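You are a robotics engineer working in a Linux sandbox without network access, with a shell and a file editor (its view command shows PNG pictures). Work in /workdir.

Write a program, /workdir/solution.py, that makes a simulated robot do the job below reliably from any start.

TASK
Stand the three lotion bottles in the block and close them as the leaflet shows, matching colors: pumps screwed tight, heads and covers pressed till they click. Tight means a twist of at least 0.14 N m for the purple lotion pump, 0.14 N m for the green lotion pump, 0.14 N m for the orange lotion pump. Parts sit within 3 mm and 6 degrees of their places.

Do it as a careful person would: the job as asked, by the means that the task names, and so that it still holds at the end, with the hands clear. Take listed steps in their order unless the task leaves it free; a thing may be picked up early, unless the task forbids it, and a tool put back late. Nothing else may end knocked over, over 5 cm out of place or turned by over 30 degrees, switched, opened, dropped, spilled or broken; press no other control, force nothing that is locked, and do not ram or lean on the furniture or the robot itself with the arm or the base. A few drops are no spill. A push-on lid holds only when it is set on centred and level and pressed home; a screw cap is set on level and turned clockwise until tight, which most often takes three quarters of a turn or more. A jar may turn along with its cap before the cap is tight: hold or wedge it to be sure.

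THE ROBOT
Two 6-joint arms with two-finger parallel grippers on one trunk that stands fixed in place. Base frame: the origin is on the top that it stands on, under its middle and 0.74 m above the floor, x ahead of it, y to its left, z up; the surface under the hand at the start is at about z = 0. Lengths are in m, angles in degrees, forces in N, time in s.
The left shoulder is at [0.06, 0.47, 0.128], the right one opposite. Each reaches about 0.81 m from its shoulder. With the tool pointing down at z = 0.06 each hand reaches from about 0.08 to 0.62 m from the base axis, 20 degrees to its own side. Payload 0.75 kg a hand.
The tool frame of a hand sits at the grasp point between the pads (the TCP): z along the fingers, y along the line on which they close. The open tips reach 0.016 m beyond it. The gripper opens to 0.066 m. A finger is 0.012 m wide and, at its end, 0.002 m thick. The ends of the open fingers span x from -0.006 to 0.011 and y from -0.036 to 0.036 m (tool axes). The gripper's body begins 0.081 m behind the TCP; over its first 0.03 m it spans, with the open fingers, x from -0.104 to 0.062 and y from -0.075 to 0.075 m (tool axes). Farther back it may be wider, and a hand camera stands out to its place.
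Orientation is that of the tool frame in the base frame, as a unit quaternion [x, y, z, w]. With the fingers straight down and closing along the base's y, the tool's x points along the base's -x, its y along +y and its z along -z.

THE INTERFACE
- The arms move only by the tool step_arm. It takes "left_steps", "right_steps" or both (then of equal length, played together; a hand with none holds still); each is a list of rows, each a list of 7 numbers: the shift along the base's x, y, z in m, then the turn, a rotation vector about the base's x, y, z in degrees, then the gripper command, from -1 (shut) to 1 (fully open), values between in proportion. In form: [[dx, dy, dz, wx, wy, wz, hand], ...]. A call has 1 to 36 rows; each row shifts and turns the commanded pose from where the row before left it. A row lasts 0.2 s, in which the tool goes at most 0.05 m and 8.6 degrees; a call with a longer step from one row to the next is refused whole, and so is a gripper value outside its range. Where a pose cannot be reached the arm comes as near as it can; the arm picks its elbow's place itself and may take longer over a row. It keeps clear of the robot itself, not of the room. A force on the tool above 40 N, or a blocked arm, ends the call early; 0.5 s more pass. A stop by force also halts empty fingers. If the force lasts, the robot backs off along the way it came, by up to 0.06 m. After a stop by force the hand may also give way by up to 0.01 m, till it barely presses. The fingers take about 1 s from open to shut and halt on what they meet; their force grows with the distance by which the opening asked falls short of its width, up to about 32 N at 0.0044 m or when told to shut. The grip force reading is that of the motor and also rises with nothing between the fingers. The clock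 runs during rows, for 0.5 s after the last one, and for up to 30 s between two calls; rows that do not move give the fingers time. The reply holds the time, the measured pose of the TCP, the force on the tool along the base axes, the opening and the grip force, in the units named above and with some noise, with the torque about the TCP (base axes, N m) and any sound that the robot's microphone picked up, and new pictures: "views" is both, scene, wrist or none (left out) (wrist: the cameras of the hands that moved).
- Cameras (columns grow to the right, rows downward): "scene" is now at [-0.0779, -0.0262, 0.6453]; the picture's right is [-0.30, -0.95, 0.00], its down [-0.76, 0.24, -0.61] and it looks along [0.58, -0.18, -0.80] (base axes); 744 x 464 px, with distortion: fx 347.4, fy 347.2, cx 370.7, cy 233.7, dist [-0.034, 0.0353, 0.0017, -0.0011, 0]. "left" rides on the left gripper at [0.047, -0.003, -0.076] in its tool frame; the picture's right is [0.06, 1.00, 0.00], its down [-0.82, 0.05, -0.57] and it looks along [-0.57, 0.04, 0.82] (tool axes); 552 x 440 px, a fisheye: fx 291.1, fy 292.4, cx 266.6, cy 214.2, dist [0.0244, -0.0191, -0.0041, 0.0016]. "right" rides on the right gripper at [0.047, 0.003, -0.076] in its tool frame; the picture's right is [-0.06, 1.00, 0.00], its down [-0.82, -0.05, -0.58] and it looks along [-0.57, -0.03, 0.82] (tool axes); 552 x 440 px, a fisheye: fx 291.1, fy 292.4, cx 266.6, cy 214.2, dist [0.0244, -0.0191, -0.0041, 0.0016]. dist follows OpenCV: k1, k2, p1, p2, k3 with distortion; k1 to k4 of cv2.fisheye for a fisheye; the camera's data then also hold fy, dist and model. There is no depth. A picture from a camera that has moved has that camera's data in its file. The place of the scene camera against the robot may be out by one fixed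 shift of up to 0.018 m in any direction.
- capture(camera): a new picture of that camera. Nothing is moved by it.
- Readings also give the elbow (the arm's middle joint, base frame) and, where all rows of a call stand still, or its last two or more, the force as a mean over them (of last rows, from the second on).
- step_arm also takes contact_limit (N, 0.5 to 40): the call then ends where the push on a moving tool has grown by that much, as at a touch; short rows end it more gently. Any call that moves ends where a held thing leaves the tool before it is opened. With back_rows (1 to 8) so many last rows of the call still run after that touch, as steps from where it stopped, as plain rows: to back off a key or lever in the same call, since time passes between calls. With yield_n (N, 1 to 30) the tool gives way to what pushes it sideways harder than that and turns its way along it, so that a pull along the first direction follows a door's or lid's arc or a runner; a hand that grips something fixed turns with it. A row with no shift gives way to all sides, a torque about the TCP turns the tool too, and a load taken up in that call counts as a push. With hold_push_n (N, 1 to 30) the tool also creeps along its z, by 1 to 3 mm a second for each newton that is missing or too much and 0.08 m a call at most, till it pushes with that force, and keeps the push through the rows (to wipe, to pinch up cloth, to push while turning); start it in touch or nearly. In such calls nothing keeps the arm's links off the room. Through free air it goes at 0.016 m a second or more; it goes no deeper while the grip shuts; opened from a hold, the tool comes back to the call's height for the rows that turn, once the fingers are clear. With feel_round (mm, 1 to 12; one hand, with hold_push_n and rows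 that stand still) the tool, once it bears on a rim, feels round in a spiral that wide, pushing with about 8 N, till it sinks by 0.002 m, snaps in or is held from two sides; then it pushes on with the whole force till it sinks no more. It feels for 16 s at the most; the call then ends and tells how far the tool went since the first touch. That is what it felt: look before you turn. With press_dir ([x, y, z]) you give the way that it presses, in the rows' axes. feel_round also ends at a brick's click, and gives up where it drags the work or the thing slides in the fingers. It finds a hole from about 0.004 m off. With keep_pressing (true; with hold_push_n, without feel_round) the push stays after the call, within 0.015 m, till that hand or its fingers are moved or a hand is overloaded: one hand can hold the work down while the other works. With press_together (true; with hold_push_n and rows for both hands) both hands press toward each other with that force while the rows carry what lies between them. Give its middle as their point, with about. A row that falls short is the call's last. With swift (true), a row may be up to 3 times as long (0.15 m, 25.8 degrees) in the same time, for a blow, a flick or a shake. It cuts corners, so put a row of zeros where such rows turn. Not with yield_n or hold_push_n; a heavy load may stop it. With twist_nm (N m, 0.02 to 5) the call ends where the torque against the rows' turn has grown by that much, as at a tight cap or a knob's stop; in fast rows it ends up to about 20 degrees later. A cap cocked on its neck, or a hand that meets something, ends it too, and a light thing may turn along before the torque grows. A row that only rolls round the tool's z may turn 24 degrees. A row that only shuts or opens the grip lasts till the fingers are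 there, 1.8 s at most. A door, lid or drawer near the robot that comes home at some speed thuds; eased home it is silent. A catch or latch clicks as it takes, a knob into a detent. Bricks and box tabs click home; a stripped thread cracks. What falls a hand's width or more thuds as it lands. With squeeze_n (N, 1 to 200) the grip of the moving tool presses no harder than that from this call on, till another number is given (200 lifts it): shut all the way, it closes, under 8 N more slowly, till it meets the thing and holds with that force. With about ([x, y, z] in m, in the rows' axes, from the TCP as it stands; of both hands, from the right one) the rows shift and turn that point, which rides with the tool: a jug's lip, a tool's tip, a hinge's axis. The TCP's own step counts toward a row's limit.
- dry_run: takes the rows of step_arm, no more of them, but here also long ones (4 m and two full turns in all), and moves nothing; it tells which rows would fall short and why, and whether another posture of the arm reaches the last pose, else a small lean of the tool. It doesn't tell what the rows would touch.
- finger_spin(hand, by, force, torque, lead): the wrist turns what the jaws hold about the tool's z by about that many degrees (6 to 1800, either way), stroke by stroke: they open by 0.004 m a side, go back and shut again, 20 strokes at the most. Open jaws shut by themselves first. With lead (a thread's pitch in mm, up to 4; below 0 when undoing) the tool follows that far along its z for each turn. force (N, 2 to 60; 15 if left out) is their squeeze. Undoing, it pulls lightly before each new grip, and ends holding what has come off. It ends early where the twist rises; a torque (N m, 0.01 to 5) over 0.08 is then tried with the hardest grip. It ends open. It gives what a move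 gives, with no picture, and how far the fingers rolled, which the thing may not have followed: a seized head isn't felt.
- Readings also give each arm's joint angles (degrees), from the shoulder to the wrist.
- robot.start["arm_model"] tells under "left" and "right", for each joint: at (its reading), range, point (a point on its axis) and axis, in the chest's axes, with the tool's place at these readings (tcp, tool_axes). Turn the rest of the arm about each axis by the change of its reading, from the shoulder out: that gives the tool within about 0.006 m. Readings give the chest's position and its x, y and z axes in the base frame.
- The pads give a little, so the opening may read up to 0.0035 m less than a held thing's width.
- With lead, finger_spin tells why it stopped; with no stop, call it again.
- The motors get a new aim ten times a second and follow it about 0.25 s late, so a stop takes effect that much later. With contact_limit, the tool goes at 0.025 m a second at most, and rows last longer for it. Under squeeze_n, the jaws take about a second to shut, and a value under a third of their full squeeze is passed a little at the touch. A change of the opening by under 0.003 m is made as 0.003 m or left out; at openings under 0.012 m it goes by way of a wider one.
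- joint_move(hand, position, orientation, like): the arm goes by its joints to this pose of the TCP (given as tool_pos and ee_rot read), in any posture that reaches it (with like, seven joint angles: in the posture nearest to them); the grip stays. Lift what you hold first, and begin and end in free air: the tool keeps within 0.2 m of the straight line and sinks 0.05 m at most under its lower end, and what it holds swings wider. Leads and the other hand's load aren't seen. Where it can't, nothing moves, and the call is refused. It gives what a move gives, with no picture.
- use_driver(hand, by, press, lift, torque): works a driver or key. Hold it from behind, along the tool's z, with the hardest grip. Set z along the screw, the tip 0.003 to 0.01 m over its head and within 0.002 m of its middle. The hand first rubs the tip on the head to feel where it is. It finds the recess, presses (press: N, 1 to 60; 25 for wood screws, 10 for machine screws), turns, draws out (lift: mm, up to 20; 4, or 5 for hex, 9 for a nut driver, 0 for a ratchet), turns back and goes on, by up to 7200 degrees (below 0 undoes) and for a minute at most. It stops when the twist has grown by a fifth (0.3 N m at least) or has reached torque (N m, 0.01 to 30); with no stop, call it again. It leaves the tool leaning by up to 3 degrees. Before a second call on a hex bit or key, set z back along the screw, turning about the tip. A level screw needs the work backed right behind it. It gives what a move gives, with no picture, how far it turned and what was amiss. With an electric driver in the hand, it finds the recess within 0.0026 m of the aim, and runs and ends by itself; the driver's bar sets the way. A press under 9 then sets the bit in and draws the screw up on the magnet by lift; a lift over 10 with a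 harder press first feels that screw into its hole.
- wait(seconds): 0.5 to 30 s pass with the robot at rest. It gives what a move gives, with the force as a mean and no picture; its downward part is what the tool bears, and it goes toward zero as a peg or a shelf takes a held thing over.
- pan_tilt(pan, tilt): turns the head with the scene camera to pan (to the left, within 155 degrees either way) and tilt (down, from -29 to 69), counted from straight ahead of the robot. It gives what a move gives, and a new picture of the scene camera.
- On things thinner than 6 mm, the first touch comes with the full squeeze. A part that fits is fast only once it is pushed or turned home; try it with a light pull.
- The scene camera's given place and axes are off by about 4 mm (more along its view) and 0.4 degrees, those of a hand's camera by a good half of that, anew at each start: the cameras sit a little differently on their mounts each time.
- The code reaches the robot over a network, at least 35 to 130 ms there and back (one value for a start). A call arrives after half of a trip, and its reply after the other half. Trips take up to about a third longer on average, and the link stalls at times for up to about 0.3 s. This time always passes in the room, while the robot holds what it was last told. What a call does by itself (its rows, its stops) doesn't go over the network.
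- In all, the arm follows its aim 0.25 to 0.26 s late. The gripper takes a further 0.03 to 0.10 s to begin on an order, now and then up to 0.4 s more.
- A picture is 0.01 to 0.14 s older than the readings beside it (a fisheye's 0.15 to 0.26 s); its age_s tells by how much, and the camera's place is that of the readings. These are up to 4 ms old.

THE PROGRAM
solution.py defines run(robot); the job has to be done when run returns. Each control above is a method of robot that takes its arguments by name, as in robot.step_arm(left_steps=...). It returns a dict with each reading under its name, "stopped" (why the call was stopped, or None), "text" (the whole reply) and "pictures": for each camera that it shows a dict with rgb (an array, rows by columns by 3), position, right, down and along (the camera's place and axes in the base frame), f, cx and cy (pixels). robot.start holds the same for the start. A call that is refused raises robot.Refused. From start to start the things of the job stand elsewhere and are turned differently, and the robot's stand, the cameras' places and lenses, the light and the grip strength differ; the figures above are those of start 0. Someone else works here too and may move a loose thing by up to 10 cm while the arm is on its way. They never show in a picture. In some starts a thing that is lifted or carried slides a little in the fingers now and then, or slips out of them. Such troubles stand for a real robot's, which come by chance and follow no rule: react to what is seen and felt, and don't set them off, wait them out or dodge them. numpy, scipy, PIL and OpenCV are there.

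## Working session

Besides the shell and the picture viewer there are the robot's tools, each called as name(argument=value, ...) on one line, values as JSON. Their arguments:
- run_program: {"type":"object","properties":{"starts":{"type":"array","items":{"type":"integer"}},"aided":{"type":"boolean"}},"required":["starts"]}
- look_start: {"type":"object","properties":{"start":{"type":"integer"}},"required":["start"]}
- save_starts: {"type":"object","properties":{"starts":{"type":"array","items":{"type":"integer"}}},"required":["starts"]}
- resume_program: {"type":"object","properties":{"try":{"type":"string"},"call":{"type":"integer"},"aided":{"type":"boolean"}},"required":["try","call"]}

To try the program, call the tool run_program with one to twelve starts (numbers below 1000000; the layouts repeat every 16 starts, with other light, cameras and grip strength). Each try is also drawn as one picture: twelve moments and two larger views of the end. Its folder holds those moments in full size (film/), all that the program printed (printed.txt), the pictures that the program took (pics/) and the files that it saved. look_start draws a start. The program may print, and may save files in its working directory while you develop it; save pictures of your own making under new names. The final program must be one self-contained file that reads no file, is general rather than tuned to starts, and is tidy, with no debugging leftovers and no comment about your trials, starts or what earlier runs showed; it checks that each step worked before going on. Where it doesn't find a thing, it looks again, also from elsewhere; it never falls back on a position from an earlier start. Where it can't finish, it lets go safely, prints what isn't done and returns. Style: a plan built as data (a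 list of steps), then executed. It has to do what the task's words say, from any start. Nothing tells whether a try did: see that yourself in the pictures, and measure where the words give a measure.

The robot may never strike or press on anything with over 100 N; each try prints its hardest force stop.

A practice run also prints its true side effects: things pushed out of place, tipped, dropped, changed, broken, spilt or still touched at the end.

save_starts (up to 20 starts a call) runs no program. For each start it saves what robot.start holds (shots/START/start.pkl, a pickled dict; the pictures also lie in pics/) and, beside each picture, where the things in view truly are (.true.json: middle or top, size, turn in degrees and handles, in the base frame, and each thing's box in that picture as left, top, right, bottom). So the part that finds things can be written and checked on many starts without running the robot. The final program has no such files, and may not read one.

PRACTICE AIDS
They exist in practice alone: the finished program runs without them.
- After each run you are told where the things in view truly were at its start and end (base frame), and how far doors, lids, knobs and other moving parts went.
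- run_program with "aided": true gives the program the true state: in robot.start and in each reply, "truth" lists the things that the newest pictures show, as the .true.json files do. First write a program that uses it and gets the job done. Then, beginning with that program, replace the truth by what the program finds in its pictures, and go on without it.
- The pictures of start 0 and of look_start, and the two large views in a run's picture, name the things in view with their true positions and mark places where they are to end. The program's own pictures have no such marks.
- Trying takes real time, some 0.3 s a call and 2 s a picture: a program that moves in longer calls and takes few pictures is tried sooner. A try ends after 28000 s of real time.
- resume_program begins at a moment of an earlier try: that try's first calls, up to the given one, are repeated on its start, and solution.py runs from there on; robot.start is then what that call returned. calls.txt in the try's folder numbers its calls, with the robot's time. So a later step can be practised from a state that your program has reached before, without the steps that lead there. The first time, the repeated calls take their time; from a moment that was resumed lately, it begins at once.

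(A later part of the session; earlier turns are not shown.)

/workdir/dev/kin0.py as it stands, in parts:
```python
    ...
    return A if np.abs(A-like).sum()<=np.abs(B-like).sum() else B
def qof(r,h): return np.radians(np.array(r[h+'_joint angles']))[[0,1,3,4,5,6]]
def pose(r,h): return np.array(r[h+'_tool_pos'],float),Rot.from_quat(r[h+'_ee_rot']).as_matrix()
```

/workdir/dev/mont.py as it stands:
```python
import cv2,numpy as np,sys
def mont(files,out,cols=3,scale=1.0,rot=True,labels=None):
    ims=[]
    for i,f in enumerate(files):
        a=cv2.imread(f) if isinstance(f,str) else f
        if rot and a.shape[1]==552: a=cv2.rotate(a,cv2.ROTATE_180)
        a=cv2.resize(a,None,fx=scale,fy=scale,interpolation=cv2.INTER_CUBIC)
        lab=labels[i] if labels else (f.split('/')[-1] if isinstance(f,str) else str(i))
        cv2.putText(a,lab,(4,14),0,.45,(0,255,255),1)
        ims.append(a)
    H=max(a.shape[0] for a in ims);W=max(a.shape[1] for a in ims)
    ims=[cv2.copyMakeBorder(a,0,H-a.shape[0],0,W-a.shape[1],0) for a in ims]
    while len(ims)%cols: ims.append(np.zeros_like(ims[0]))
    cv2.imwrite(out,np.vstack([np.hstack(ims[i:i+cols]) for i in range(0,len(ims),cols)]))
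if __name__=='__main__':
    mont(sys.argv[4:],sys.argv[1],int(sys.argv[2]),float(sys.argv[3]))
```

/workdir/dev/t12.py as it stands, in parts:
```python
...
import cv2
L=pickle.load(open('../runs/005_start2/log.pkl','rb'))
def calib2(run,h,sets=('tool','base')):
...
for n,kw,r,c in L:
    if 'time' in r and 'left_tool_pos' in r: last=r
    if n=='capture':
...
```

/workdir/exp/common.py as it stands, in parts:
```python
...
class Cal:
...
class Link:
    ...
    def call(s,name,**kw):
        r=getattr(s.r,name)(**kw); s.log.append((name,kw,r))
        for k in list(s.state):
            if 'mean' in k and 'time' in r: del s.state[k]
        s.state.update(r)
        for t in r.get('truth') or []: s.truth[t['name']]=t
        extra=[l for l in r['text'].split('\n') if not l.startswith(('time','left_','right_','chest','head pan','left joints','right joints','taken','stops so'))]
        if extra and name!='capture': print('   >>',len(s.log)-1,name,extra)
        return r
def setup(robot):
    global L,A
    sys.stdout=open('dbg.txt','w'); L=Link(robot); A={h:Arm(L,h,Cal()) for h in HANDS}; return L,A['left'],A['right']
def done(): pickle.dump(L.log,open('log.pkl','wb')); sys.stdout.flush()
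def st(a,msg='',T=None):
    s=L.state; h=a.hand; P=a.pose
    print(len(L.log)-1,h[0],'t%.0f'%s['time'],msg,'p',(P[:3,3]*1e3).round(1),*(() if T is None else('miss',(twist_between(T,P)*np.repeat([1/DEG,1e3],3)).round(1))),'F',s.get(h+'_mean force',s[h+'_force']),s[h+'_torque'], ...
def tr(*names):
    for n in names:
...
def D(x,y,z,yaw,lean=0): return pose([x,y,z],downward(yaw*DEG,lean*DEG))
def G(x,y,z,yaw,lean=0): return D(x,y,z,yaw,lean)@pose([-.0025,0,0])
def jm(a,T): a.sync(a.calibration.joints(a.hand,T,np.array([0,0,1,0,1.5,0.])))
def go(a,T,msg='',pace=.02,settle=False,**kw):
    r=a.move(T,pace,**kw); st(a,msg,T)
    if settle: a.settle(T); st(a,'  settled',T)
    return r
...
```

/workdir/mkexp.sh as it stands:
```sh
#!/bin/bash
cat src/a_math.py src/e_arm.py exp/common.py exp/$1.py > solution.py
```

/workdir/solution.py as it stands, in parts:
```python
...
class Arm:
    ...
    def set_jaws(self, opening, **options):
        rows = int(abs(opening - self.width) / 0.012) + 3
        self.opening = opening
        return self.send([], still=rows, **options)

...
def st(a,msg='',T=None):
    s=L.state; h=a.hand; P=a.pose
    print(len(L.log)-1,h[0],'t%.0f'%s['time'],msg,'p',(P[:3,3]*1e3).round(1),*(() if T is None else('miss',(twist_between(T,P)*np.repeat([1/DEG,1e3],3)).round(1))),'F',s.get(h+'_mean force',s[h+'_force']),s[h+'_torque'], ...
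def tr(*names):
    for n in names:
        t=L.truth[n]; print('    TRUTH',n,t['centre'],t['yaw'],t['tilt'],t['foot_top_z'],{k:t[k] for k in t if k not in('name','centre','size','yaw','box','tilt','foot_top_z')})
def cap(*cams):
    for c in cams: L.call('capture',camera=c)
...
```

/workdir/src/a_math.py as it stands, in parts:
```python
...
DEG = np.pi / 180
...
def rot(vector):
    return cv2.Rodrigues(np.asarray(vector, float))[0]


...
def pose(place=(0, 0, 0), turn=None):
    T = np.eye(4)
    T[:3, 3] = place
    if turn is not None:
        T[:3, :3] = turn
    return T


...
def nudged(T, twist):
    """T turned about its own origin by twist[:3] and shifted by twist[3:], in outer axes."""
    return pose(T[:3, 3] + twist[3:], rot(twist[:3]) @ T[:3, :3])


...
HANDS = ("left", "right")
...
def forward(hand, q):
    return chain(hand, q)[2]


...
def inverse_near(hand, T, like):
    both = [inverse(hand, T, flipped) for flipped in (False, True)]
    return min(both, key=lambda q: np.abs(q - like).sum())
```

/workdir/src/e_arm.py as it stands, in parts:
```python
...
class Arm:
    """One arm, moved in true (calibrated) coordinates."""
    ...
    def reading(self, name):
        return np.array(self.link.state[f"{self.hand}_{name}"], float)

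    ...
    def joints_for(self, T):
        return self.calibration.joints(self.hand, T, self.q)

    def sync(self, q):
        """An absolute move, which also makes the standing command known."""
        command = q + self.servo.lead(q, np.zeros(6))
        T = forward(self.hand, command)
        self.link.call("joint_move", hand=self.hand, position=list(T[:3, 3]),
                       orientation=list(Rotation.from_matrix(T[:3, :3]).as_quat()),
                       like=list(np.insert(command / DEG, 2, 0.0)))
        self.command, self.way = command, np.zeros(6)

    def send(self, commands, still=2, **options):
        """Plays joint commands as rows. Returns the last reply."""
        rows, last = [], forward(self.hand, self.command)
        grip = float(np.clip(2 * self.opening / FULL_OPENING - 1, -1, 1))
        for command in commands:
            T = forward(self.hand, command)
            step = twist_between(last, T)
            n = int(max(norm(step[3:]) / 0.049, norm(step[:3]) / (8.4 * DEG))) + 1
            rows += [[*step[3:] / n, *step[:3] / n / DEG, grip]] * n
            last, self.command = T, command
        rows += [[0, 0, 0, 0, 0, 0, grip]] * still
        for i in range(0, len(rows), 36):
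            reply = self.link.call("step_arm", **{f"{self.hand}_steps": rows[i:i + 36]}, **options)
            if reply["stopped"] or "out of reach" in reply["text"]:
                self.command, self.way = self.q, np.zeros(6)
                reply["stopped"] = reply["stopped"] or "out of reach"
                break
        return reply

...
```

```bash
cd /workdir; python3 dev/mont.py tmp/m1.png 3 1 runs/006_start13/pics/{028_left,078_right,080_right,104_right,105_left,116_left}.png; cat > dev/srv.py <<'EOF'
import sys,pickle
exec(open('/workdir/src/a_math.py').read())
np.set_printoptions(precision=2,suppress=True,linewidth=200,formatter={'float':lambda x:'%6.2f'%x})
def rp(r,h): return pose(r[h+'_tool_pos'],Rotation.from_quat(r[h+'_ee_rot']).as_matrix())
def rq(r,h):
    c=np.array(r[h+'_joint angles'])[[0,1,3,4,5,6]]*DEG; return inverse_near(h,rp(r,h),c),c
def replay(L):
    cmd={}; out=[]
    for i,(n,kw,r) in enumerate(L):
        if n=='joint_move':
            h=kw['hand']; cmd[h]=pose(kw['position'],Rotation.from_quat(kw['orientation']).as_matrix()); out.append((i,h,n,cmd[h],r,kw))
        elif n=='step_arm':
            for h in HANDS:
                if h+'_steps' in kw and h in cmd:
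                    for row in kw[h+'_steps']: cmd[h]=nudged(cmd[h],np.r_[np.array(row[3:6])*DEG,row[:3]])
                    out.append((i,h,n,cmd[h],r,kw))
    return out
if __name__=='__main__':
    L=pickle.load(open(sys.argv[1]+'/log.pkl','rb')); a,b=int(sys.argv[2]),int(sys.argv[3]); prev={}
    for i,h,n,T,r,kw in replay(L):
        q,c=rq(r,h); qc=inverse_near(h,T,q)
        if a<=i<=b and h in prev: print('%3d'%i,h[0],'dcmd',(qc-prev[h][0])/DEG,'dq',(q-prev[h][1])/DEG,'lead',(qc-q)/DEG,len(kw.get(h+'_steps',[])))
        prev[h]=(qc,q)
EOF
python3 dev/srv.py runs/006_start13 3 41
```

```text
  3 l dcmd [ -4.34   7.60  -2.52  -0.08  -4.98  46.07] dq [ -4.18   6.29  -1.53   0.07  -5.26  45.33] lead [ -0.20  -0.42  -0.62  -0.12  -0.21   0.34] 11
  4 l dcmd [ -0.05  -1.53   0.71   0.00   0.00   0.00] dq [ -0.16  -0.08   0.09  -0.08  -0.10   0.32] lead [ -0.09  -1.86   0.00  -0.05  -0.11   0.01] 3
  5 l dcmd [  0.38  -0.34  -0.00   0.23   0.44   0.00] dq [  0.28  -0.41  -0.06   0.01   0.29   0.27] lead [  0.02  -1.80   0.07   0.17   0.03  -0.26] 3
  6 l dcmd [ -0.44   1.39   0.04   0.00  -0.57  -0.96] dq [ -0.34  -0.03   0.12   0.05  -0.14  -0.93] lead [ -0.07  -0.38  -0.01   0.12  -0.40  -0.29] 3
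  7 l dcmd [  0.45   0.32  -0.72  -0.00  -0.08   0.87] dq [  0.33   0.07   0.03   0.10  -0.20   0.30] lead [  0.05  -0.12  -0.77   0.02  -0.28   0.29] 3
  8 l dcmd [ -0.42   0.14  -0.11  -0.32   0.48   0.00] dq [ -0.23   0.35  -0.33  -0.26   0.22   0.06] lead [ -0.15  -0.34  -0.55  -0.04  -0.02   0.22] 3
  9 l dcmd [  0.35  -1.43   0.86   0.33  -0.46   0.00] dq [  0.09  -0.01   0.04   0.01  -0.03   0.09] lead [  0.11  -1.75   0.27   0.28  -0.46   0.14] 3
 10 l dcmd [ -0.00  -0.31   0.24   0.15  -0.11  -0.00] dq [ -0.01  -0.13   0.23   0.42  -0.17  -0.01] lead [  0.13  -1.93   0.28   0.01  -0.39   0.15] 3
 12 l dcmd [ -0.01   7.39   9.13  -0.42 -14.99   0.14] dq [ -0.10   5.52   9.43  -0.23 -15.28   0.12] lead [  0.22  -0.06  -0.01  -0.18  -0.10   0.17] 11
 13 l dcmd [  0.05   0.36  -0.72  -0.08   0.44   0.00] dq [  0.05   0.34  -0.14  -0.10   0.20   0.10] lead [  0.22  -0.04  -0.59  -0.17   0.14   0.07] 3
 14 l dcmd [  0.00  -0.00   0.00   0.00  -0.43   0.00] dq [ -0.04   0.20   0.02   0.09  -0.14  -0.09] lead [  0.26  -0.23  -0.61  -0.26  -0.15   0.16] 3
 15 l dcmd [  0.04  -1.53  -0.03  -0.08   0.37   0.00] dq [  0.02   0.02  -0.05  -0.19   0.03  -0.11] lead [  0.28  -1.78  -0.59  -0.15   0.19   0.28] 3
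 16 l dcmd [  0.02  -0.32   0.00   0.30   0.00  -0.00] dq [  0.03  -0.36  -0.01   0.19   0.04  -0.05] lead [  0.27  -1.75  -0.59  -0.04   0.15   0.33] 3
 17 l dcmd [  0.00   1.52   0.59  -0.27   0.00   0.00] dq [  0.03   0.06  -0.05  -0.19   0.15   0.12] lead [  0.24  -0.28   0.06  -0.12  -0.01   0.21] 3
 18 l dcmd [ -0.31   0.11   0.08   0.30  -0.52  -0.00] dq [ -0.34   0.08   0.26   0.09  -0.57  -0.18] lead [  0.28  -0.25  -0.13   0.09   0.04   0.39] 3
 19 l dcmd [  0.58  -0.00  -0.75   0.00   0.72  -0.00] dq [  0.48  -0.01   0.03   0.10   0.22   0.09] lead [  0.38  -0.24  -0.90  -0.02   0.54   0.30] 3
 21 l dcmd [  0.00   0.00   0.00   0.00   0.00   0.00] dq [  0.11   0.08  -0.20  -0.01   0.44   0.12] lead [  0.28  -0.32  -0.70  -0.01   0.10   0.18] 8
 22 l dcmd [ -0.67  -8.07 -10.79   0.11  17.02  -0.59] dq [ -0.46  -6.68 -10.34   0.12  16.64  -0.46] lead [  0.07  -1.71  -1.15  -0.02   0.48   0.06] 10
 25 l dcmd [ 25.05  49.28 -76.40  -0.51  28.22   5.53] dq [ 24.74  47.70 -75.79  -0.37  27.97   5.58] lead [  0.38  -0.12  -1.76  -0.16   0.72   0.00] 16
 26 l dcmd [  0.05  -4.44  16.85   0.02 -12.92   0.63] dq [  0.29  -2.37  16.71  -0.07 -13.02   0.30] lead [  0.13  -2.20  -1.62  -0.07   0.82   0.33] 8
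 27 l dcmd [ -0.49  -0.49  -2.29   0.00   1.38  -0.00] dq [ -0.18  -0.43  -1.54   0.06   1.21   0.24] lead [ -0.18  -2.25  -2.36  -0.13   0.99   0.10] 3
 28 l dcmd [  0.42  -0.06   0.84   0.00  -0.61   0.00] dq [  0.15  -0.05   0.03  -0.13  -0.20   0.25] lead [  0.10  -2.26  -1.55  -0.00   0.58  -0.15] 3
 29 l dcmd [ -0.46   0.00   0.00   0.28   0.00  -0.89] dq [ -0.25  -0.06  -0.03   0.28   0.04  -0.92] lead [ -0.11  -2.19  -1.52  -0.00   0.54  -0.13] 3
 30 l dcmd [  0.53   1.41   0.05  -0.39  -0.06   0.93] dq [  0.38   0.10  -0.72  -0.26   0.41   0.96] lead [  0.03  -0.89  -0.75  -0.13   0.06  -0.16] 3
 31 l dcmd [ -0.59   0.00   0.77   0.26  -0.47  -0.94] dq [ -0.33   0.01   0.22  -0.09  -0.12  -0.80] lead [ -0.23  -0.90  -0.20   0.22  -0.29  -0.30] 3
 32 l dcmd [  0.48  -1.41   0.62   0.15  -0.39   0.77] dq [  0.23  -0.09   0.57   0.21  -0.36   0.23] lead [  0.02  -2.22  -0.14   0.16  -0.32   0.25] 3
 33 l dcmd [ -0.49   0.00   0.00  -0.25  -0.00   0.00] dq [ -0.27   0.07   0.01  -0.06   0.02   0.19] lead [ -0.21  -2.28  -0.15  -0.02  -0.34   0.06] 3
 36 l dcmd [  0.60   0.11   1.35  -0.06  -1.26  -0.42] dq [  0.29  -0.14   1.77   0.06  -1.73  -0.12] lead [  0.10  -2.04  -0.57  -0.14   0.12  -0.24] 4
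 37 l dcmd [ -0.47   1.68   1.52   0.00  -1.52   0.57] dq [ -0.09  -0.15   1.31   0.36  -1.08   0.33] lead [ -0.28  -0.21  -0.36  -0.50  -0.31   0.00] 4
 38 l dcmd [ -0.01   0.06   1.42  -0.00  -1.48  -0.56] dq [  0.05   0.33   1.06  -0.07  -1.29  -0.36] lead [ -0.33  -0.49  -0.00  -0.44  -0.50  -0.20] 5
 39 l dcmd [ -0.01  -1.60   1.12  -0.00  -1.17   0.57] dq [ -0.01  -0.05   1.88  -0.06  -1.73   0.03] lead [ -0.33  -2.04  -0.77  -0.38   0.06   0.34] 4
 40 l dcmd [ -0.00   1.76   0.63  -0.00  -0.69   0.00] dq [  0.01   0.00   0.16  -0.04  -0.32  -0.00] lead [ -0.35  -0.28  -0.30  -0.34  -0.30   0.34] 3
 41 l dcmd [ -0.00   0.07   0.45  -0.00  -0.52   0.00] dq [  0.01   0.04   0.19   0.00  -0.24   0.12] lead [ -0.36  -0.25  -0.04  -0.35  -0.59   0.23] 4
```

View /workdir/tmp/m1.png

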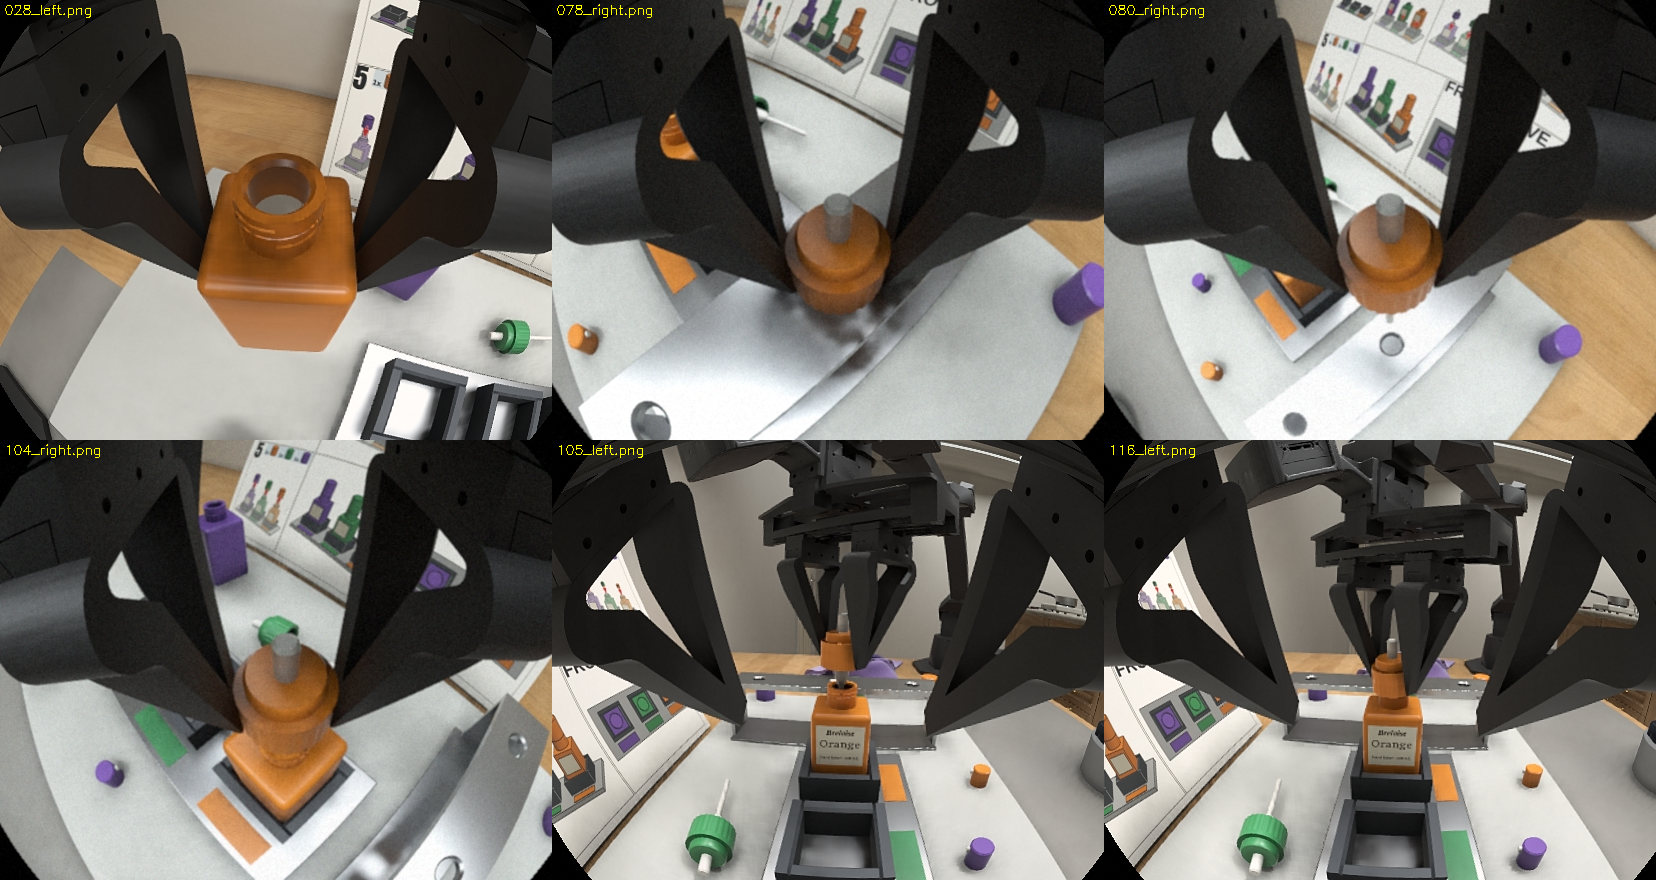

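```bash
cd /workdir; cat > exp/p2.py <<'EOF'
def main(l,r):
    np.set_printoptions(formatter={'float':lambda x:'%6.2f'%x})
    jm(r,D(.3,-.3,.22,30)); jm(l,D(.3,.1,.14,-50)); q0=l.command.copy()
    def show(m): print(m,'t%5.1f'%L.state['time'],'cmd',(l.command-q0)/DEG,'q',(l.q-q0)/DEG,'raw',l.reading('joint angles')[[0,1,3,4,5,6]]-q0/DEG)
    show('jm')
    for k in range(4): L.call('wait',seconds=.5 if k<3 else 5); show('w ')
    step=np.array([.12,.4,.2,.12,.12,.12])*DEG
    for s,n in((1,6),(-1,10),(1,6)):
        for k in range(n):
            l.send([l.command+s*step],still=2); show('s%+d'%s)
        for k in range(3): L.call('wait',seconds=.5 if k<2 else 5); show('w  ')
        for k in range(2): l.send([],still=3); show('r  ')
EOF
./mkexp.sh p2
```

```text
(no output)
```

run_program(starts=[13])

```text
start 13: the program ran to its end; ended at 68 s after 43 calls; force stops 0; side effects: none; picture: runs/007_start13/film.png
truly, at the start (base frame, m): capping block middle [0.316, 0.075, 0.027], turned -89.0 degrees; purple lotion bottle middle [0.433, 0.201, 0.053], turned 82.0 degrees; green lotion bottle middle [0.226, 0.248, 0.053], turned 79.0 degrees; orange lotion bottle middle [0.337, 0.264, 0.053], turned -160.0 degrees; purple lotion pump middle [0.168, -0.184, 0.025], turned -129.0 degrees; purple pump head middle [0.23, 0.074, 0.019], turned 78.0 degrees; purple pump cover middle [0.448, -0.219, 0.027], turned 76.0 degrees; green lotion pump middle [0.407, 0.057, 0.025], turned -169.0 degrees; green pump head middle [0.179, 0.324, 0.019], turned -148.0 degrees; green pump cover middle [0.311, -0.227, 0.028], turned -104.0 degrees; orange lotion pump middle [0.336, -0.11, 0.066], turned -90.0 degrees; orange pump head middle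 [0.195, -0.017, 0.019], turned 73.0 degrees; orange pump cover middle [0.176, -0.294, 0.018], turned 4.0 degrees; pump rack middle [0.336, -0.11, 0.043], turned -90.0 degrees; white prep board middle [0.326, 0.09, 0.005], turned -90.0 degrees; capping leaflet middle [0.593, 0.09, 0.133], turned -90.0 degrees
truly, at the end (base frame, m): capping block middle [0.316, 0.075, 0.027], turned -89.0 degrees; purple lotion bottle middle [0.433, 0.201, 0.053], turned 82.0 degrees; green lotion bottle middle [0.226, 0.248, 0.053], turned 79.0 degrees; orange lotion bottle middle [0.337, 0.264, 0.053], turned -160.0 degrees; purple lotion pump middle [0.168, -0.184, 0.025], turned -129.0 degrees; purple pump head middle [0.23, 0.074, 0.019], turned 78.0 degrees; purple pump cover middle [0.448, -0.219, 0.027], turned 76.0 degrees; green lotion pump middle [0.407, 0.057, 0.025], turned -169.0 degrees; green pump head middle [0.179, 0.324, 0.019], turned -148.0 degrees; green pump cover middle [0.311, -0.227, 0.028], turned -104.0 degrees; orange lotion pump middle [0.336, -0.11, 0.066], turned -90.0 degrees; orange pump head middle [0.195, -0.017, 0.019], turned 73.0 degrees; orange pump cover middle [0.176, -0.294, 0.018], turned 4.0 degrees; white prep board middle [0.326, 0.09, 0.005], turned -90.0 degrees; guest towel middle [0.296, -0.403, 0.019], its own corners [[0.24, -0.294, 0.003], [0.224, -0.432, 0.019], [0.186, -0.512, 0.007], [0.314, -0.306, 0.05]], 33% lying open; pump rack middle [0.336, -0.11, 0.043], turned -90.0 degrees
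```

```bash
cd /workdir; cat runs/007_start13/dbg.txt
```

```text
jm t  2.6 cmd [  0.00   0.00   0.00   0.00   0.00   0.00] q [ -0.14   2.22  -0.13  -0.13   0.18   0.46] raw [ -0.20   2.34  -0.26  -0.09   0.22   0.41]
w  t  3.7 cmd [  0.00   0.00   0.00   0.00   0.00   0.00] q [ -0.12   2.18  -0.06  -0.13   0.14   0.47] raw [ -0.20   2.24  -0.06  -0.09   0.12   0.31]
w  t  4.8 cmd [  0.00   0.00   0.00   0.00   0.00   0.00] q [ -0.11   2.14   0.00  -0.13   0.12   0.49] raw [ -0.10   2.24  -0.06  -0.09   0.12   0.31]
w  t  5.8 cmd [  0.00   0.00   0.00   0.00   0.00   0.00] q [ -0.10   2.13   0.00  -0.13   0.14   0.35] raw [ -0.10   2.14  -0.06  -0.09   0.12   0.31]
w  t 11.4 cmd [  0.00   0.00   0.00   0.00   0.00   0.00] q [ -0.10   1.94   0.19  -0.09  -0.02   0.34] raw [ -0.10   2.04   0.14  -0.09   0.02   0.31]
s+1 t 12.6 cmd [  0.12   0.40   0.20   0.12   0.12   0.12] q [ -0.01   1.89   0.55  -0.13  -0.17   0.32] raw [ -0.00   2.04   0.44  -0.09  -0.08   0.21]
s+1 t 13.8 cmd [  0.24   0.80   0.40   0.24   0.24   0.24] q [  0.19   1.87   0.70   0.06  -0.01   0.49] raw [  0.20   1.94   0.64   0.11   0.02   0.31]
s+1 t 14.9 cmd [  0.36   1.20   0.60   0.36   0.36   0.36] q [  0.27   1.81   0.83   0.28   0.06   0.53] raw [  0.30   1.94   0.64   0.31   0.22   0.51]
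s+1 t 16.1 cmd [  0.48   1.60   0.80   0.48   0.48   0.48] q [  0.40   1.96   0.89   0.26   0.26   0.61] raw [  0.40   1.94   0.84   0.31   0.22   0.61]
s+1 t 17.3 cmd [  0.60   2.00   1.00   0.60   0.60   0.60] q [  0.44   2.00   1.40   0.51   0.10   0.70] raw [  0.50   2.14   1.24   0.51   0.22   0.61]
s+1 t 18.5 cmd [  0.72   2.40   1.20   0.72   0.72   0.72] q [  0.55   2.53   1.34   0.69   0.59   0.78] raw [  0.60   2.54   1.34   0.61   0.52   0.81]
w   t 19.6 cmd [  0.72   2.40   1.20   0.72   0.72   0.72] q [  0.56   2.51   1.44   0.69   0.51   0.79] raw [  0.60   2.64   1.34   0.61   0.62   0.81]
w   t 20.6 cmd [  0.72   2.40   1.20   0.72   0.72   0.72] q [  0.58   2.60   1.35   0.65   0.67   0.82] raw [  0.60   2.64   1.34   0.61   0.62   0.81]
w   t 26.2 cmd [  0.72   2.40   1.20   0.72   0.72   0.72] q [  0.63   2.64   1.47   0.61   0.66   0.87] raw [  0.60   2.74   1.44   0.61   0.62   0.81]
r   t 27.4 cmd [  0.72   2.40   1.20   0.72   0.72   0.72] q [  0.64   2.62   1.52   0.62   0.63   0.87] raw [  0.60   2.74   1.44   0.61   0.62   0.81]
r   t 28.6 cmd [  0.72   2.40   1.20   0.72   0.72   0.72] q [  0.65   2.62   1.56   0.62   0.59   0.88] raw [  0.60   2.74   1.44   0.61   0.72   0.81]
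s-1 t 29.8 cmd [  0.60   2.00   1.00   0.60   0.60   0.60] q [  0.66   2.70   1.45   0.68   0.72   0.88] raw [  0.60   2.74   1.44   0.71   0.72   0.81]
s-1 t 30.9 cmd [  0.48   1.60   0.80   0.48   0.48   0.48] q [  0.67   2.65   1.46   0.46   0.61   0.93] raw [  0.60   2.74   1.34   0.51   0.72   0.81]
s-1 t 32.1 cmd [  0.36   1.20   0.60   0.36   0.36   0.36] q [  0.38   2.64   1.42   0.53   0.62   0.63] raw [  0.40   2.74   1.34   0.51   0.72   0.61]
s-1 t 33.3 cmd [  0.24   0.80   0.40   0.24   0.24   0.24] q [  0.16   2.58   1.10   0.31   0.46   0.35] raw [  0.20   2.74   0.94   0.31   0.62   0.21]
s-1 t 34.5 cmd [  0.12   0.40   0.20   0.12   0.12   0.12] q [  0.12   2.61   0.84   0.34   0.53   0.21] raw [  0.10   2.74   0.74   0.31   0.52   0.21]
s-1 t 35.6 cmd [  0.00   0.00   0.00   0.00   0.00   0.00] q [ -0.10   2.04   0.78   0.00   0.16   0.06] raw [ -0.10   2.14   0.74   0.11   0.22   0.01]
s-1 t 36.8 cmd [ -0.12  -0.40  -0.20  -0.12  -0.12  -0.12] q [ -0.13   1.78   0.64  -0.23   0.18   0.07] raw [ -0.10   1.94   0.54  -0.19   0.12   0.01]
s-1 t 38.0 cmd [ -0.24  -0.80  -0.40  -0.24  -0.24  -0.24] q [ -0.22   1.24   0.58  -0.18  -0.05  -0.12] raw [ -0.20   1.34   0.54  -0.19  -0.08  -0.09]
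s-1 t 39.2 cmd [ -0.36  -1.20  -0.60  -0.36  -0.36  -0.36] q [ -0.39   0.76   0.43  -0.29  -0.29  -0.27] raw [ -0.40   0.74   0.44  -0.29  -0.38  -0.29]
s-1 t 40.4 cmd [ -0.48  -1.60  -0.80  -0.48  -0.48  -0.48] q [ -0.38   0.55   0.16  -0.53  -0.46  -0.21] raw [ -0.40   0.64   0.04  -0.49  -0.38  -0.29]
w   t 41.4 cmd [ -0.48  -1.60  -0.80  -0.48  -0.48  -0.48] q [ -0.41   0.47   0.19  -0.49  -0.56  -0.25] raw [ -0.40   0.64  -0.06  -0.49  -0.38  -0.39]
w   t 42.5 cmd [ -0.48  -1.60  -0.80  -0.48  -0.48  -0.48] q [ -0.42   0.46   0.09  -0.49  -0.45  -0.26] raw [ -0.40   0.64  -0.06  -0.49  -0.38  -0.39]
w   t 48.1 cmd [ -0.48  -1.60  -0.80  -0.48  -0.48  -0.48] q [ -0.51   0.39  -0.12  -0.40  -0.48  -0.35] raw [ -0.40   0.44  -0.16  -0.49  -0.48  -0.39]
r   t 49.2 cmd [ -0.48  -1.60  -0.80  -0.48  -0.48  -0.48] q [ -0.49   0.32  -0.08  -0.46  -0.55  -0.33] raw [ -0.50   0.44  -0.26  -0.49  -0.48  -0.39]
r   t 50.4 cmd [ -0.48  -1.60  -0.80  -0.48  -0.48  -0.48] q [ -0.48   0.30  -0.20  -0.46  -0.41  -0.31] raw [ -0.50   0.34  -0.26  -0.49  -0.48  -0.39]
s+1 t 51.6 cmd [ -0.36  -1.20  -0.60  -0.36  -0.36  -0.36] q [ -0.45   0.27  -0.18  -0.46  -0.40  -0.29] raw [ -0.50   0.34  -0.26  -0.39  -0.48  -0.39]
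s+1 t 52.8 cmd [ -0.24  -0.80  -0.40  -0.24  -0.24  -0.24] q [ -0.40   0.25   0.03  -0.30  -0.55  -0.27] raw [ -0.40   0.34  -0.06  -0.29  -0.48  -0.29]
s+1 t 53.9 cmd [ -0.12  -0.40  -0.20  -0.12  -0.12  -0.12] q [ -0.17   0.18   0.16  -0.18  -0.42  -0.05] raw [ -0.20   0.34  -0.06  -0.09  -0.28  -0.19]
s+1 t 55.1 cmd [  0.00   0.00   0.00   0.00   0.00   0.00] q [ -0.01   0.21   0.20  -0.06  -0.30  -0.02] raw [ -0.00   0.34   0.04  -0.09  -0.28   0.01]
s+1 t 56.3 cmd [  0.12   0.40   0.20   0.12   0.12   0.12] q [  0.13   0.39   0.75  -0.01  -0.26   0.21] raw [  0.10   0.54   0.64   0.11  -0.18   0.01]
s+1 t 57.5 cmd [  0.24   0.80   0.40   0.24   0.24   0.24] q [  0.19   1.11   0.70   0.13   0.44   0.24] raw [  0.20   1.14   0.64   0.11   0.42   0.21]
w   t 58.5 cmd [  0.24   0.80   0.40   0.24   0.24   0.24] q [  0.20   1.12   0.71   0.13   0.42   0.26] raw [  0.20   1.24   0.64   0.11   0.42   0.21]
w   t 59.6 cmd [  0.24   0.80   0.40   0.24   0.24   0.24] q [  0.21   1.14   0.68   0.13   0.43   0.27] raw [  0.20   1.24   0.64   0.11   0.42   0.21]
w   t 65.2 cmd [  0.24   0.80   0.40   0.24   0.24   0.24] q [  0.29   1.20   0.66   0.04   0.44   0.36] raw [  0.30   1.34   0.54   0.11   0.42   0.21]
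r   t 66.3 cmd [  0.24   0.80   0.40   0.24   0.24   0.24] q [  0.29   1.23   0.62   0.04   0.45   0.36] raw [  0.30   1.34   0.54   0.11   0.52   0.21]
r   t 67.5 cmd [  0.24   0.80   0.40   0.24   0.24   0.24] q [  0.29   1.25   0.61   0.04   0.44   0.37] raw [  0.30   1.34   0.54   0.11   0.52   0.21]
```

```bash
cd /workdir; sed -n '1,3p;86,92p' runs/006_start13/calls.txt | cut -c1-200
cat > mkexp.sh <<'EOF'
#!/bin/bash
# mkexp.sh NAME [RUN CALL]
cat src/a_math.py src/e_arm.py exp/common.py exp/$1.py > solution.py
if [ -n "$2" ]; then python3 - $2 $3 >> solution.py <<'PY'
import sys,pickle
S=pickle.load(open('/workdir/runs/'+sys.argv[1]+'/snap.pkl','rb')) 
print('from numpy import array\nRESUME=',repr(S[int(sys.argv[2])]))
PY
fi
EOF
python3 - <<'EOF'
import re
s=open('/workdir/exp/common.py').read()
s=s.replace("        r=getattr(s.r,name)(**kw); s.log.append((name,kw,r))\n","        r=getattr(s.r,name)(**kw); s.log.append((name,kw,r))\n")
s=s.replace("def done(): pickle.dump(L.log,open('log.pkl','wb')); sys.stdout.flush()","""SNAP={}; RESUME=None
def mark(m=''):
    n=len(L.log)-1; SNAP[n]=dict(n=n,state={k:v for k,v in L.state.items() if k.startswith(('left_','right_'))},**{h:(a.command.tolist(),a.way.tolist(),a.opening,a.servo.gains.tolist()) for h,a in A.items()})
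def done(): pickle.dump(L.log,open('log.pkl','wb')); pickle.dump(SNAP,open('snap.pkl','wb')); sys.stdout.flush()""")
s=s.replace("    s=L.state; h=a.hand; P=a.pose\n","    s=L.state; h=a.hand; P=a.pose; mark()\n")
s=s.replace("L=Link(robot); A={h:Arm(L,h,Cal()) for h in HANDS}; return","""L=Link(robot)
    if RESUME: L.state={**RESUME['state'],**L.state}; L.log=[('pad',{},{})]*RESUME['n']+L.log
    A={h:Arm(L,h,Cal()) for h in HANDS}
    if RESUME:
        for h,a in A.items(): c,w,a.opening,g=RESUME[h]; a.command,a.way,a.servo.gains=np.array(c),np.array(w),np.array(g)
    return""")
open('/workdir/exp/common.py','w').write(s)
EOF
cat > dev/mksnap.py <<'EOF'
from srv import *
L=pickle.load(open('../runs/006_start13/log.pkl','rb')); S={}; cur={}
g=(DEG * np.array([[0.1, 0, 0, 0, 0, 0], [0.95, 0, -0.9, -0.7, -0.7, 0],[0.35, 0, 0, -0.3, 0, 0], [0.08, 0, 0, 0, -0.7, 0],[0.2, 0, 0, 0, -0.5, 0], [0.12, 0, 0, 0, 0, 0]])).tolist()
for i,h,n,T,r,kw in replay(L):
    q,c=rq(r,h); op=.033*(kw[h+'_steps'][-1][6]+1) if n=='step_arm' else .066
    cur[h]=(inverse_near(h,T,q).tolist(),[0]*6,op,g); S[i]=dict(n=i,state={},**cur)
pickle.dump(S,open('../runs/006_start13/snap.pkl','wb'))
EOF
cd dev; python3 mksnap.py
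```

```text
1 1.2 s joint_move
2 3.0 s joint_move
3 5.8 s step_arm
86 105.8 s step_arm
87 107.0 s step_arm
88 108.1 s step_arm
89 108.2 s capture
90 108.3 s capture
91 109.9 s step_arm
92 111.4 s step_arm
```

```bash
cd /workdir; cat > exp/p3.py <<'EOF'
def main(l,r):
    P='orange lotion pump'
    st(r,'resumed'); r.set_jaws(0,squeeze_n=200); st(r,'hard')
    x=r.send([],still=10,hold_push_n=5,feel_round=3); st(r,'felt'); cap('left','right'); tr(P)
    for k in range(6):
        x=L.call('finger_spin',hand='right',by=120,force=15,torque=.16,lead=3); st(r,'spun'); cap('left'); tr(P,'orange lotion bottle')
    cap('right')
EOF
./mkexp.sh p3 006_start13 88; tail -c 700 solution.py
```

```text
3960306, 0.0], [0.003490658503988659, 0.0, 0.0, 0.0, -0.008726646259971648, 0.0], [0.0020943951023931952, 0.0, 0.0, 0.0, 0.0, 0.0]]), 'left': ([0.6851480808806675, 0.08372590583427666, 1.9089163148634172, 0.815526818294185, 0.8312085745290133, -1.3567622730321929], [0, 0, 0, 0, 0, 0], 0.066, [[0.0017453292519943296, 0.0, 0.0, 0.0, 0.0, 0.0], [0.01658062789394613, 0.0, -0.015707963267948967, -0.012217304763960306, -0.012217304763960306, 0.0], [0.006108652381980153, 0.0, 0.0, -0.005235987755982988, 0.0, 0.0], [0.0013962634015954637, 0.0, 0.0, 0.0, -0.012217304763960306, 0.0], [0.003490658503988659, 0.0, 0.0, 0.0, -0.008726646259971648, 0.0], [0.0020943951023931952, 0.0, 0.0, 0.0, 0.0, 0.0]])}
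```

resume_program(try="runs/006_start13", call=88, aided=true)

```text
start 13: the program ran to its end; ended at 281 s after 17 calls; force stops 0; side effects: none; picture: runs/008_start13/film.png
truly, at the start (base frame, m): capping block middle [0.316, 0.075, 0.027], turned -89.0 degrees; purple lotion bottle middle [0.433, 0.201, 0.053], turned 82.0 degrees; green lotion bottle middle [0.226, 0.248, 0.053], turned 79.0 degrees; orange lotion bottle middle [0.337, 0.264, 0.053], turned -160.0 degrees; purple lotion pump middle [0.168, -0.184, 0.025], turned -129.0 degrees; purple pump head middle [0.23, 0.074, 0.019], turned 78.0 degrees; purple pump cover middle [0.448, -0.219, 0.027], turned 76.0 degrees; green lotion pump middle [0.407, 0.057, 0.025], turned -169.0 degrees; green pump head middle [0.179, 0.324, 0.019], turned -148.0 degrees; green pump cover middle [0.311, -0.227, 0.028], turned -104.0 degrees; orange lotion pump middle [0.336, -0.11, 0.066], turned -90.0 degrees; orange pump head middle [0.195, -0.017, 0.019], turned 73.0 degrees; orange pump cover middle [0.176, -0.294, 0.018], turned 4.0 degrees; pump rack middle [0.336, -0.11, 0.043], turned -90.0 degrees; white prep board middle [0.326, 0.09, 0.005], turned -90.0 degrees; capping leaflet middle [0.593, 0.09, 0.133], turned -90.0 degrees
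truly, at the end (base frame, m): capping block middle [0.316, 0.075, 0.027], turned -89.0 degrees; purple lotion bottle middle [0.433, 0.201, 0.053], turned 82.0 degrees; green lotion bottle middle [0.226, 0.248, 0.053], turned 79.0 degrees; orange lotion bottle middle [0.325, -0.01, 0.063], turned -180.0 degrees; purple lotion pump middle [0.169, -0.182, 0.026], turned -128.0 degrees; purple pump head middle [0.23, 0.074, 0.019], turned 78.0 degrees; purple pump cover middle [0.448, -0.219, 0.027], turned 76.0 degrees; green lotion pump middle [0.409, 0.058, 0.025], turned -169.0 degrees; green pump head middle [0.179, 0.324, 0.019], turned -148.0 degrees; green pump cover middle [0.311, -0.227, 0.028], turned -105.0 degrees; orange lotion pump middle [0.325, -0.01, 0.081], turned 28.0 degrees; orange pump head middle [0.195, -0.017, 0.019], turned 73.0 degrees; orange pump cover middle [0.176, -0.294, 0.018], turned 4.0 degrees; pump rack middle [0.336, -0.11, 0.043], turned -90.0 degrees; white prep board middle [0.326, 0.09, 0.005], turned -90.0 degrees; capping leaflet middle [0.593, 0.09, 0.133], turned -90.0 degrees
```

```bash
cd /workdir; cat runs/008*/dbg.txt; ls runs/008*/pics | grep png | tr '\n' ' '
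```

```text
88 r t108 resumed p [328.   -8.7 137. ] F [-3.09, -5.79, -1.7] [0.05, -0.09, 0.01] w 0.029 19.0
89 r t110 hard p [327.2  -8.4 136.8] F [-1.6, -3.0, -0.32] [-0.03, -0.04, -0.04] w 0.0287 28.5
   >> 90 step_arm ['the right tool went since the first touch: [-0.0016, -0.0025, -0.0082]', 'stopped in row 10 (right hand): it sank and bears again, or is held from two sides; the commanded pose is now the measured one']
90 r t121 felt p [326.2  -9.4 113.3] F [-0.97, -0.95, 6.77] [-0.01, -0.06, 0.03] w 0.0287 28.5
    TRUTH orange lotion pump [0.324, -0.012, 0.087] -88.0 6 [0.037, 0.136] {}
   >> 93 finger_spin ['fingers rolled: 120.0', 'strokes: 2']
93 r t129 spun p [326.8 -10.1 113.7] F [0.06, 0.24, 0.77] [-0.03, -0.05, -0.02] w 0.0448 0.1
    TRUTH orange lotion pump [0.325, -0.009, 0.086] 151.0 0 [0.038, 0.133] {}
    TRUTH orange lotion bottle [0.325, -0.009, 0.063] -179.0 0 [0.02, 0.105] {}
   >> 95 finger_spin ['fingers rolled: 120.0', 'strokes: 2']
95 r t151 spun p [325.4  -9.5 114.6] F [-1.17, -2.85, -0.85] [-0.03, -0.02, 0.03] w 0.0448 0.0
    TRUTH orange lotion pump [0.326, -0.01, 0.085] 35.0 0 [0.037, 0.132] {}
    TRUTH orange lotion bottle [0.326, -0.01, 0.063] 180.0 0 [0.02, 0.105] {}
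   >> 97 finger_spin ['fingers rolled: 120.0', 'strokes: 2']
97 r t173 spun p [325.3  -9.5 113.4] F [-1.64, -3.48, -1.81] [0.11, -0.12, 0.05] w 0.0448 0.1
    TRUTH orange lotion pump [0.325, -0.01, 0.084] -84.0 0 [0.036, 0.131] {}
    TRUTH orange lotion bottle [0.325, -0.01, 0.063] -180.0 0 [0.02, 0.105] {}
   >> 99 finger_spin ['fingers rolled: 120.0', 'strokes: 2']
99 r t195 spun p [326.5 -10.4 120.2] F [0.39, 0.32, 0.01] [-0.05, 0.02, 0.02] w 0.0455 0.1
    TRUTH orange lotion pump [0.325, -0.01, 0.082] 158.0 0 [0.035, 0.13] {}
    TRUTH orange lotion bottle [0.325, -0.01, 0.063] 179.0 0 [0.02, 0.105] {}
   >> 101 finger_spin ['fingers rolled: 15.0', 'strokes: 3']
101 r t263 spun p [329.3  -9.7 125.9] F [0.15, 0.55, 0.05] [-0.01, 0.04, 0.03] w 0.0661 0.0
    TRUTH orange lotion pump [0.325, -0.01, 0.082] 147.0 0 [0.035, 0.13] {}
    TRUTH orange lotion bottle [0.325, -0.01, 0.063] -180.0 0 [0.02, 0.105] {}
   >> 103 finger_spin ['fingers rolled: 120.0', 'strokes: 2']
103 r t280 spun p [328.  -10.1 124. ] F [0.42, 0.49, 0.26] [0.01, -0.09, 0.03] w 0.0455 0.1
    TRUTH orange lotion pump [0.325, -0.01, 0.081] 28.0 0 [0.034, 0.129] {}
    TRUTH orange lotion bottle [0.325, -0.01, 0.063] -180.0 0 [0.02, 0.105] {}
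111_left.png 112_right.png 115_left.png 118_left.png 121_left.png 124_left.png 127_left.png 130_left.png 131_right.png 
```

```bash
cd /workdir
python3 - <<'EOF'
import cv2,numpy as np
ims=[cv2.resize(cv2.rotate(cv2.imread(f'/workdir/runs/008_start13/pics/{n}_left.png'),cv2.ROTATE_180)[160:300,240:340],None,fx=2.6,fy=2.6,interpolation=cv2.INTER_CUBIC) for n in(111,115,121,124,127,130)]
cv2.imwrite('/workdir/tmp/m1.png',np.hstack(ims))
EOF
```

```text
(no output)
```

View /workdir/tmp/m1.png

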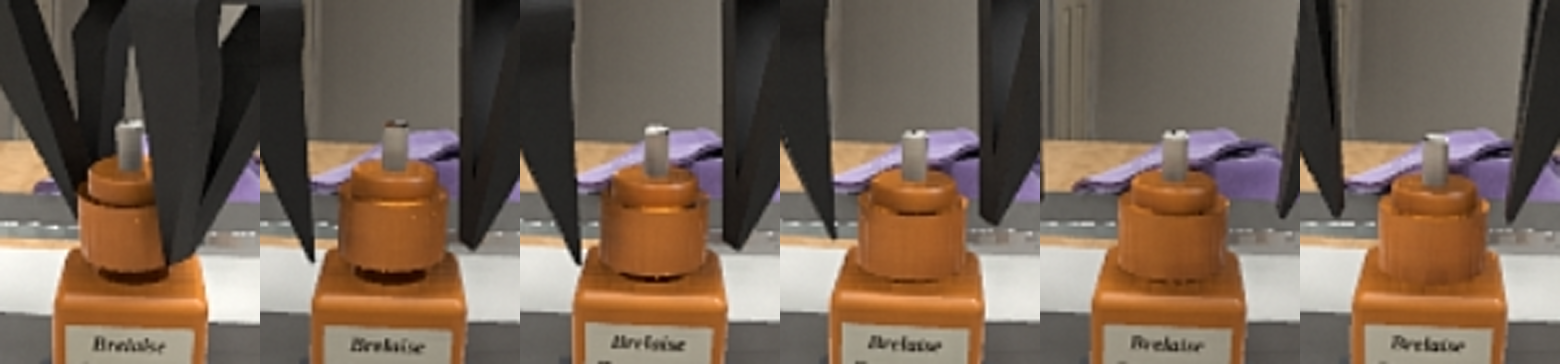

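```bash
cd /workdir; cat > exp/p4.py <<'EOF'
def main(l,r):
    P='orange lotion pump'; pk=(.3253,-.0098)
    r.opening=.045; r.command=r.q
    r.sync(r.joints_for(G(*pk,.16,140))); st(r,'sync')
    go(r,G(*pk,.109,140),'down',pace=.01,settle=True)
    r.set_jaws(0,squeeze_n=200); st(r,'grip'); cap('left'); tr(P)
    def turn(deg,n=1,**kw):
        q7=r.q[5]; c=r.command.copy(); cmds=[]
        T=forward('right',c)
        for k in range(1,n+1):
            Tk=T@pose([.0025,0,0])@pose([0,0,0],rot(Z*deg*DEG*k/n))@pose([-.0025,0,0])
            cmds.append(inverse_near('right',Tk,c)); c=cmds[-1]
        x=r.send(cmds,still=3,**kw); st(r,'turn %.1f lag %.2f'%((r.q[5]-q7)/DEG,(r.command[5]-r.q[5])/DEG)); return x
    for k in range(5): turn(28,4)
    cap('left'); tr(P)
    for k in range(40): 
        if r.q[5]>150*DEG: break
        turn(6,2)
        if k%2: cap('left'); tr(P,'orange lotion bottle')
EOF
./mkexp.sh p4 008_start13 103
```

```text
(no output)
```

resume_program(try="runs/008_start13", call=103, aided=true)

```text
start 13: the program ran to its end; ended at 333 s after 41 calls; force stops 0; side effects: pump engine2 is still touched; picture: runs/009_start13/film.png
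truly, at the start (base frame, m): capping block middle [0.316, 0.075, 0.027], turned -89.0 degrees; purple lotion bottle middle [0.433, 0.201, 0.053], turned 82.0 degrees; green lotion bottle middle [0.226, 0.248, 0.053], turned 79.0 degrees; orange lotion bottle middle [0.337, 0.264, 0.053], turned -160.0 degrees; purple lotion pump middle [0.168, -0.184, 0.025], turned -129.0 degrees; purple pump head middle [0.23, 0.074, 0.019], turned 78.0 degrees; purple pump cover middle [0.448, -0.219, 0.027], turned 76.0 degrees; green lotion pump middle [0.407, 0.057, 0.025], turned -169.0 degrees; green pump head middle [0.179, 0.324, 0.019], turned -148.0 degrees; green pump cover middle [0.311, -0.227, 0.028], turned -104.0 degrees; orange lotion pump middle [0.336, -0.11, 0.066], turned -90.0 degrees; orange pump head middle [0.195, -0.017, 0.019], turned 73.0 degrees; orange pump cover middle [0.176, -0.294, 0.018], turned 4.0 degrees; pump rack middle [0.336, -0.11, 0.043], turned -90.0 degrees; white prep board middle [0.326, 0.09, 0.005], turned -90.0 degrees; capping leaflet middle [0.593, 0.09, 0.133], turned -90.0 degrees
truly, at the end (base frame, m): capping block middle [0.317, 0.074, 0.027], turned -89.0 degrees; purple lotion bottle middle [0.433, 0.201, 0.053], turned 82.0 degrees; green lotion bottle middle [0.226, 0.248, 0.053], turned 79.0 degrees; orange lotion bottle middle [0.326, -0.014, 0.064], turned -179.0 degrees; purple lotion pump middle [0.17, -0.182, 0.026], turned -126.0 degrees; purple pump head middle [0.23, 0.074, 0.019], turned 78.0 degrees; purple pump cover middle [0.448, -0.219, 0.027], turned 76.0 degrees; green lotion pump middle [0.41, 0.058, 0.025], turned 10.0 degrees; green pump head middle [0.179, 0.324, 0.019], turned -148.0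 degrees; green pump cover middle [0.311, -0.227, 0.028], turned -105.0 degrees; orange lotion pump middle [0.326, -0.015, 0.082], turned -26.0 degrees; orange pump head middle [0.195, -0.017, 0.019], turned 73.0 degrees; orange pump cover middle [0.176, -0.294, 0.018], turned 4.0 degrees; pump rack middle [0.336, -0.11, 0.043], turned -90.0 degrees; white prep board middle [0.326, 0.09, 0.005], turned -90.0 degrees; capping leaflet middle [0.593, 0.09, 0.133], turned -90.0 degrees
```

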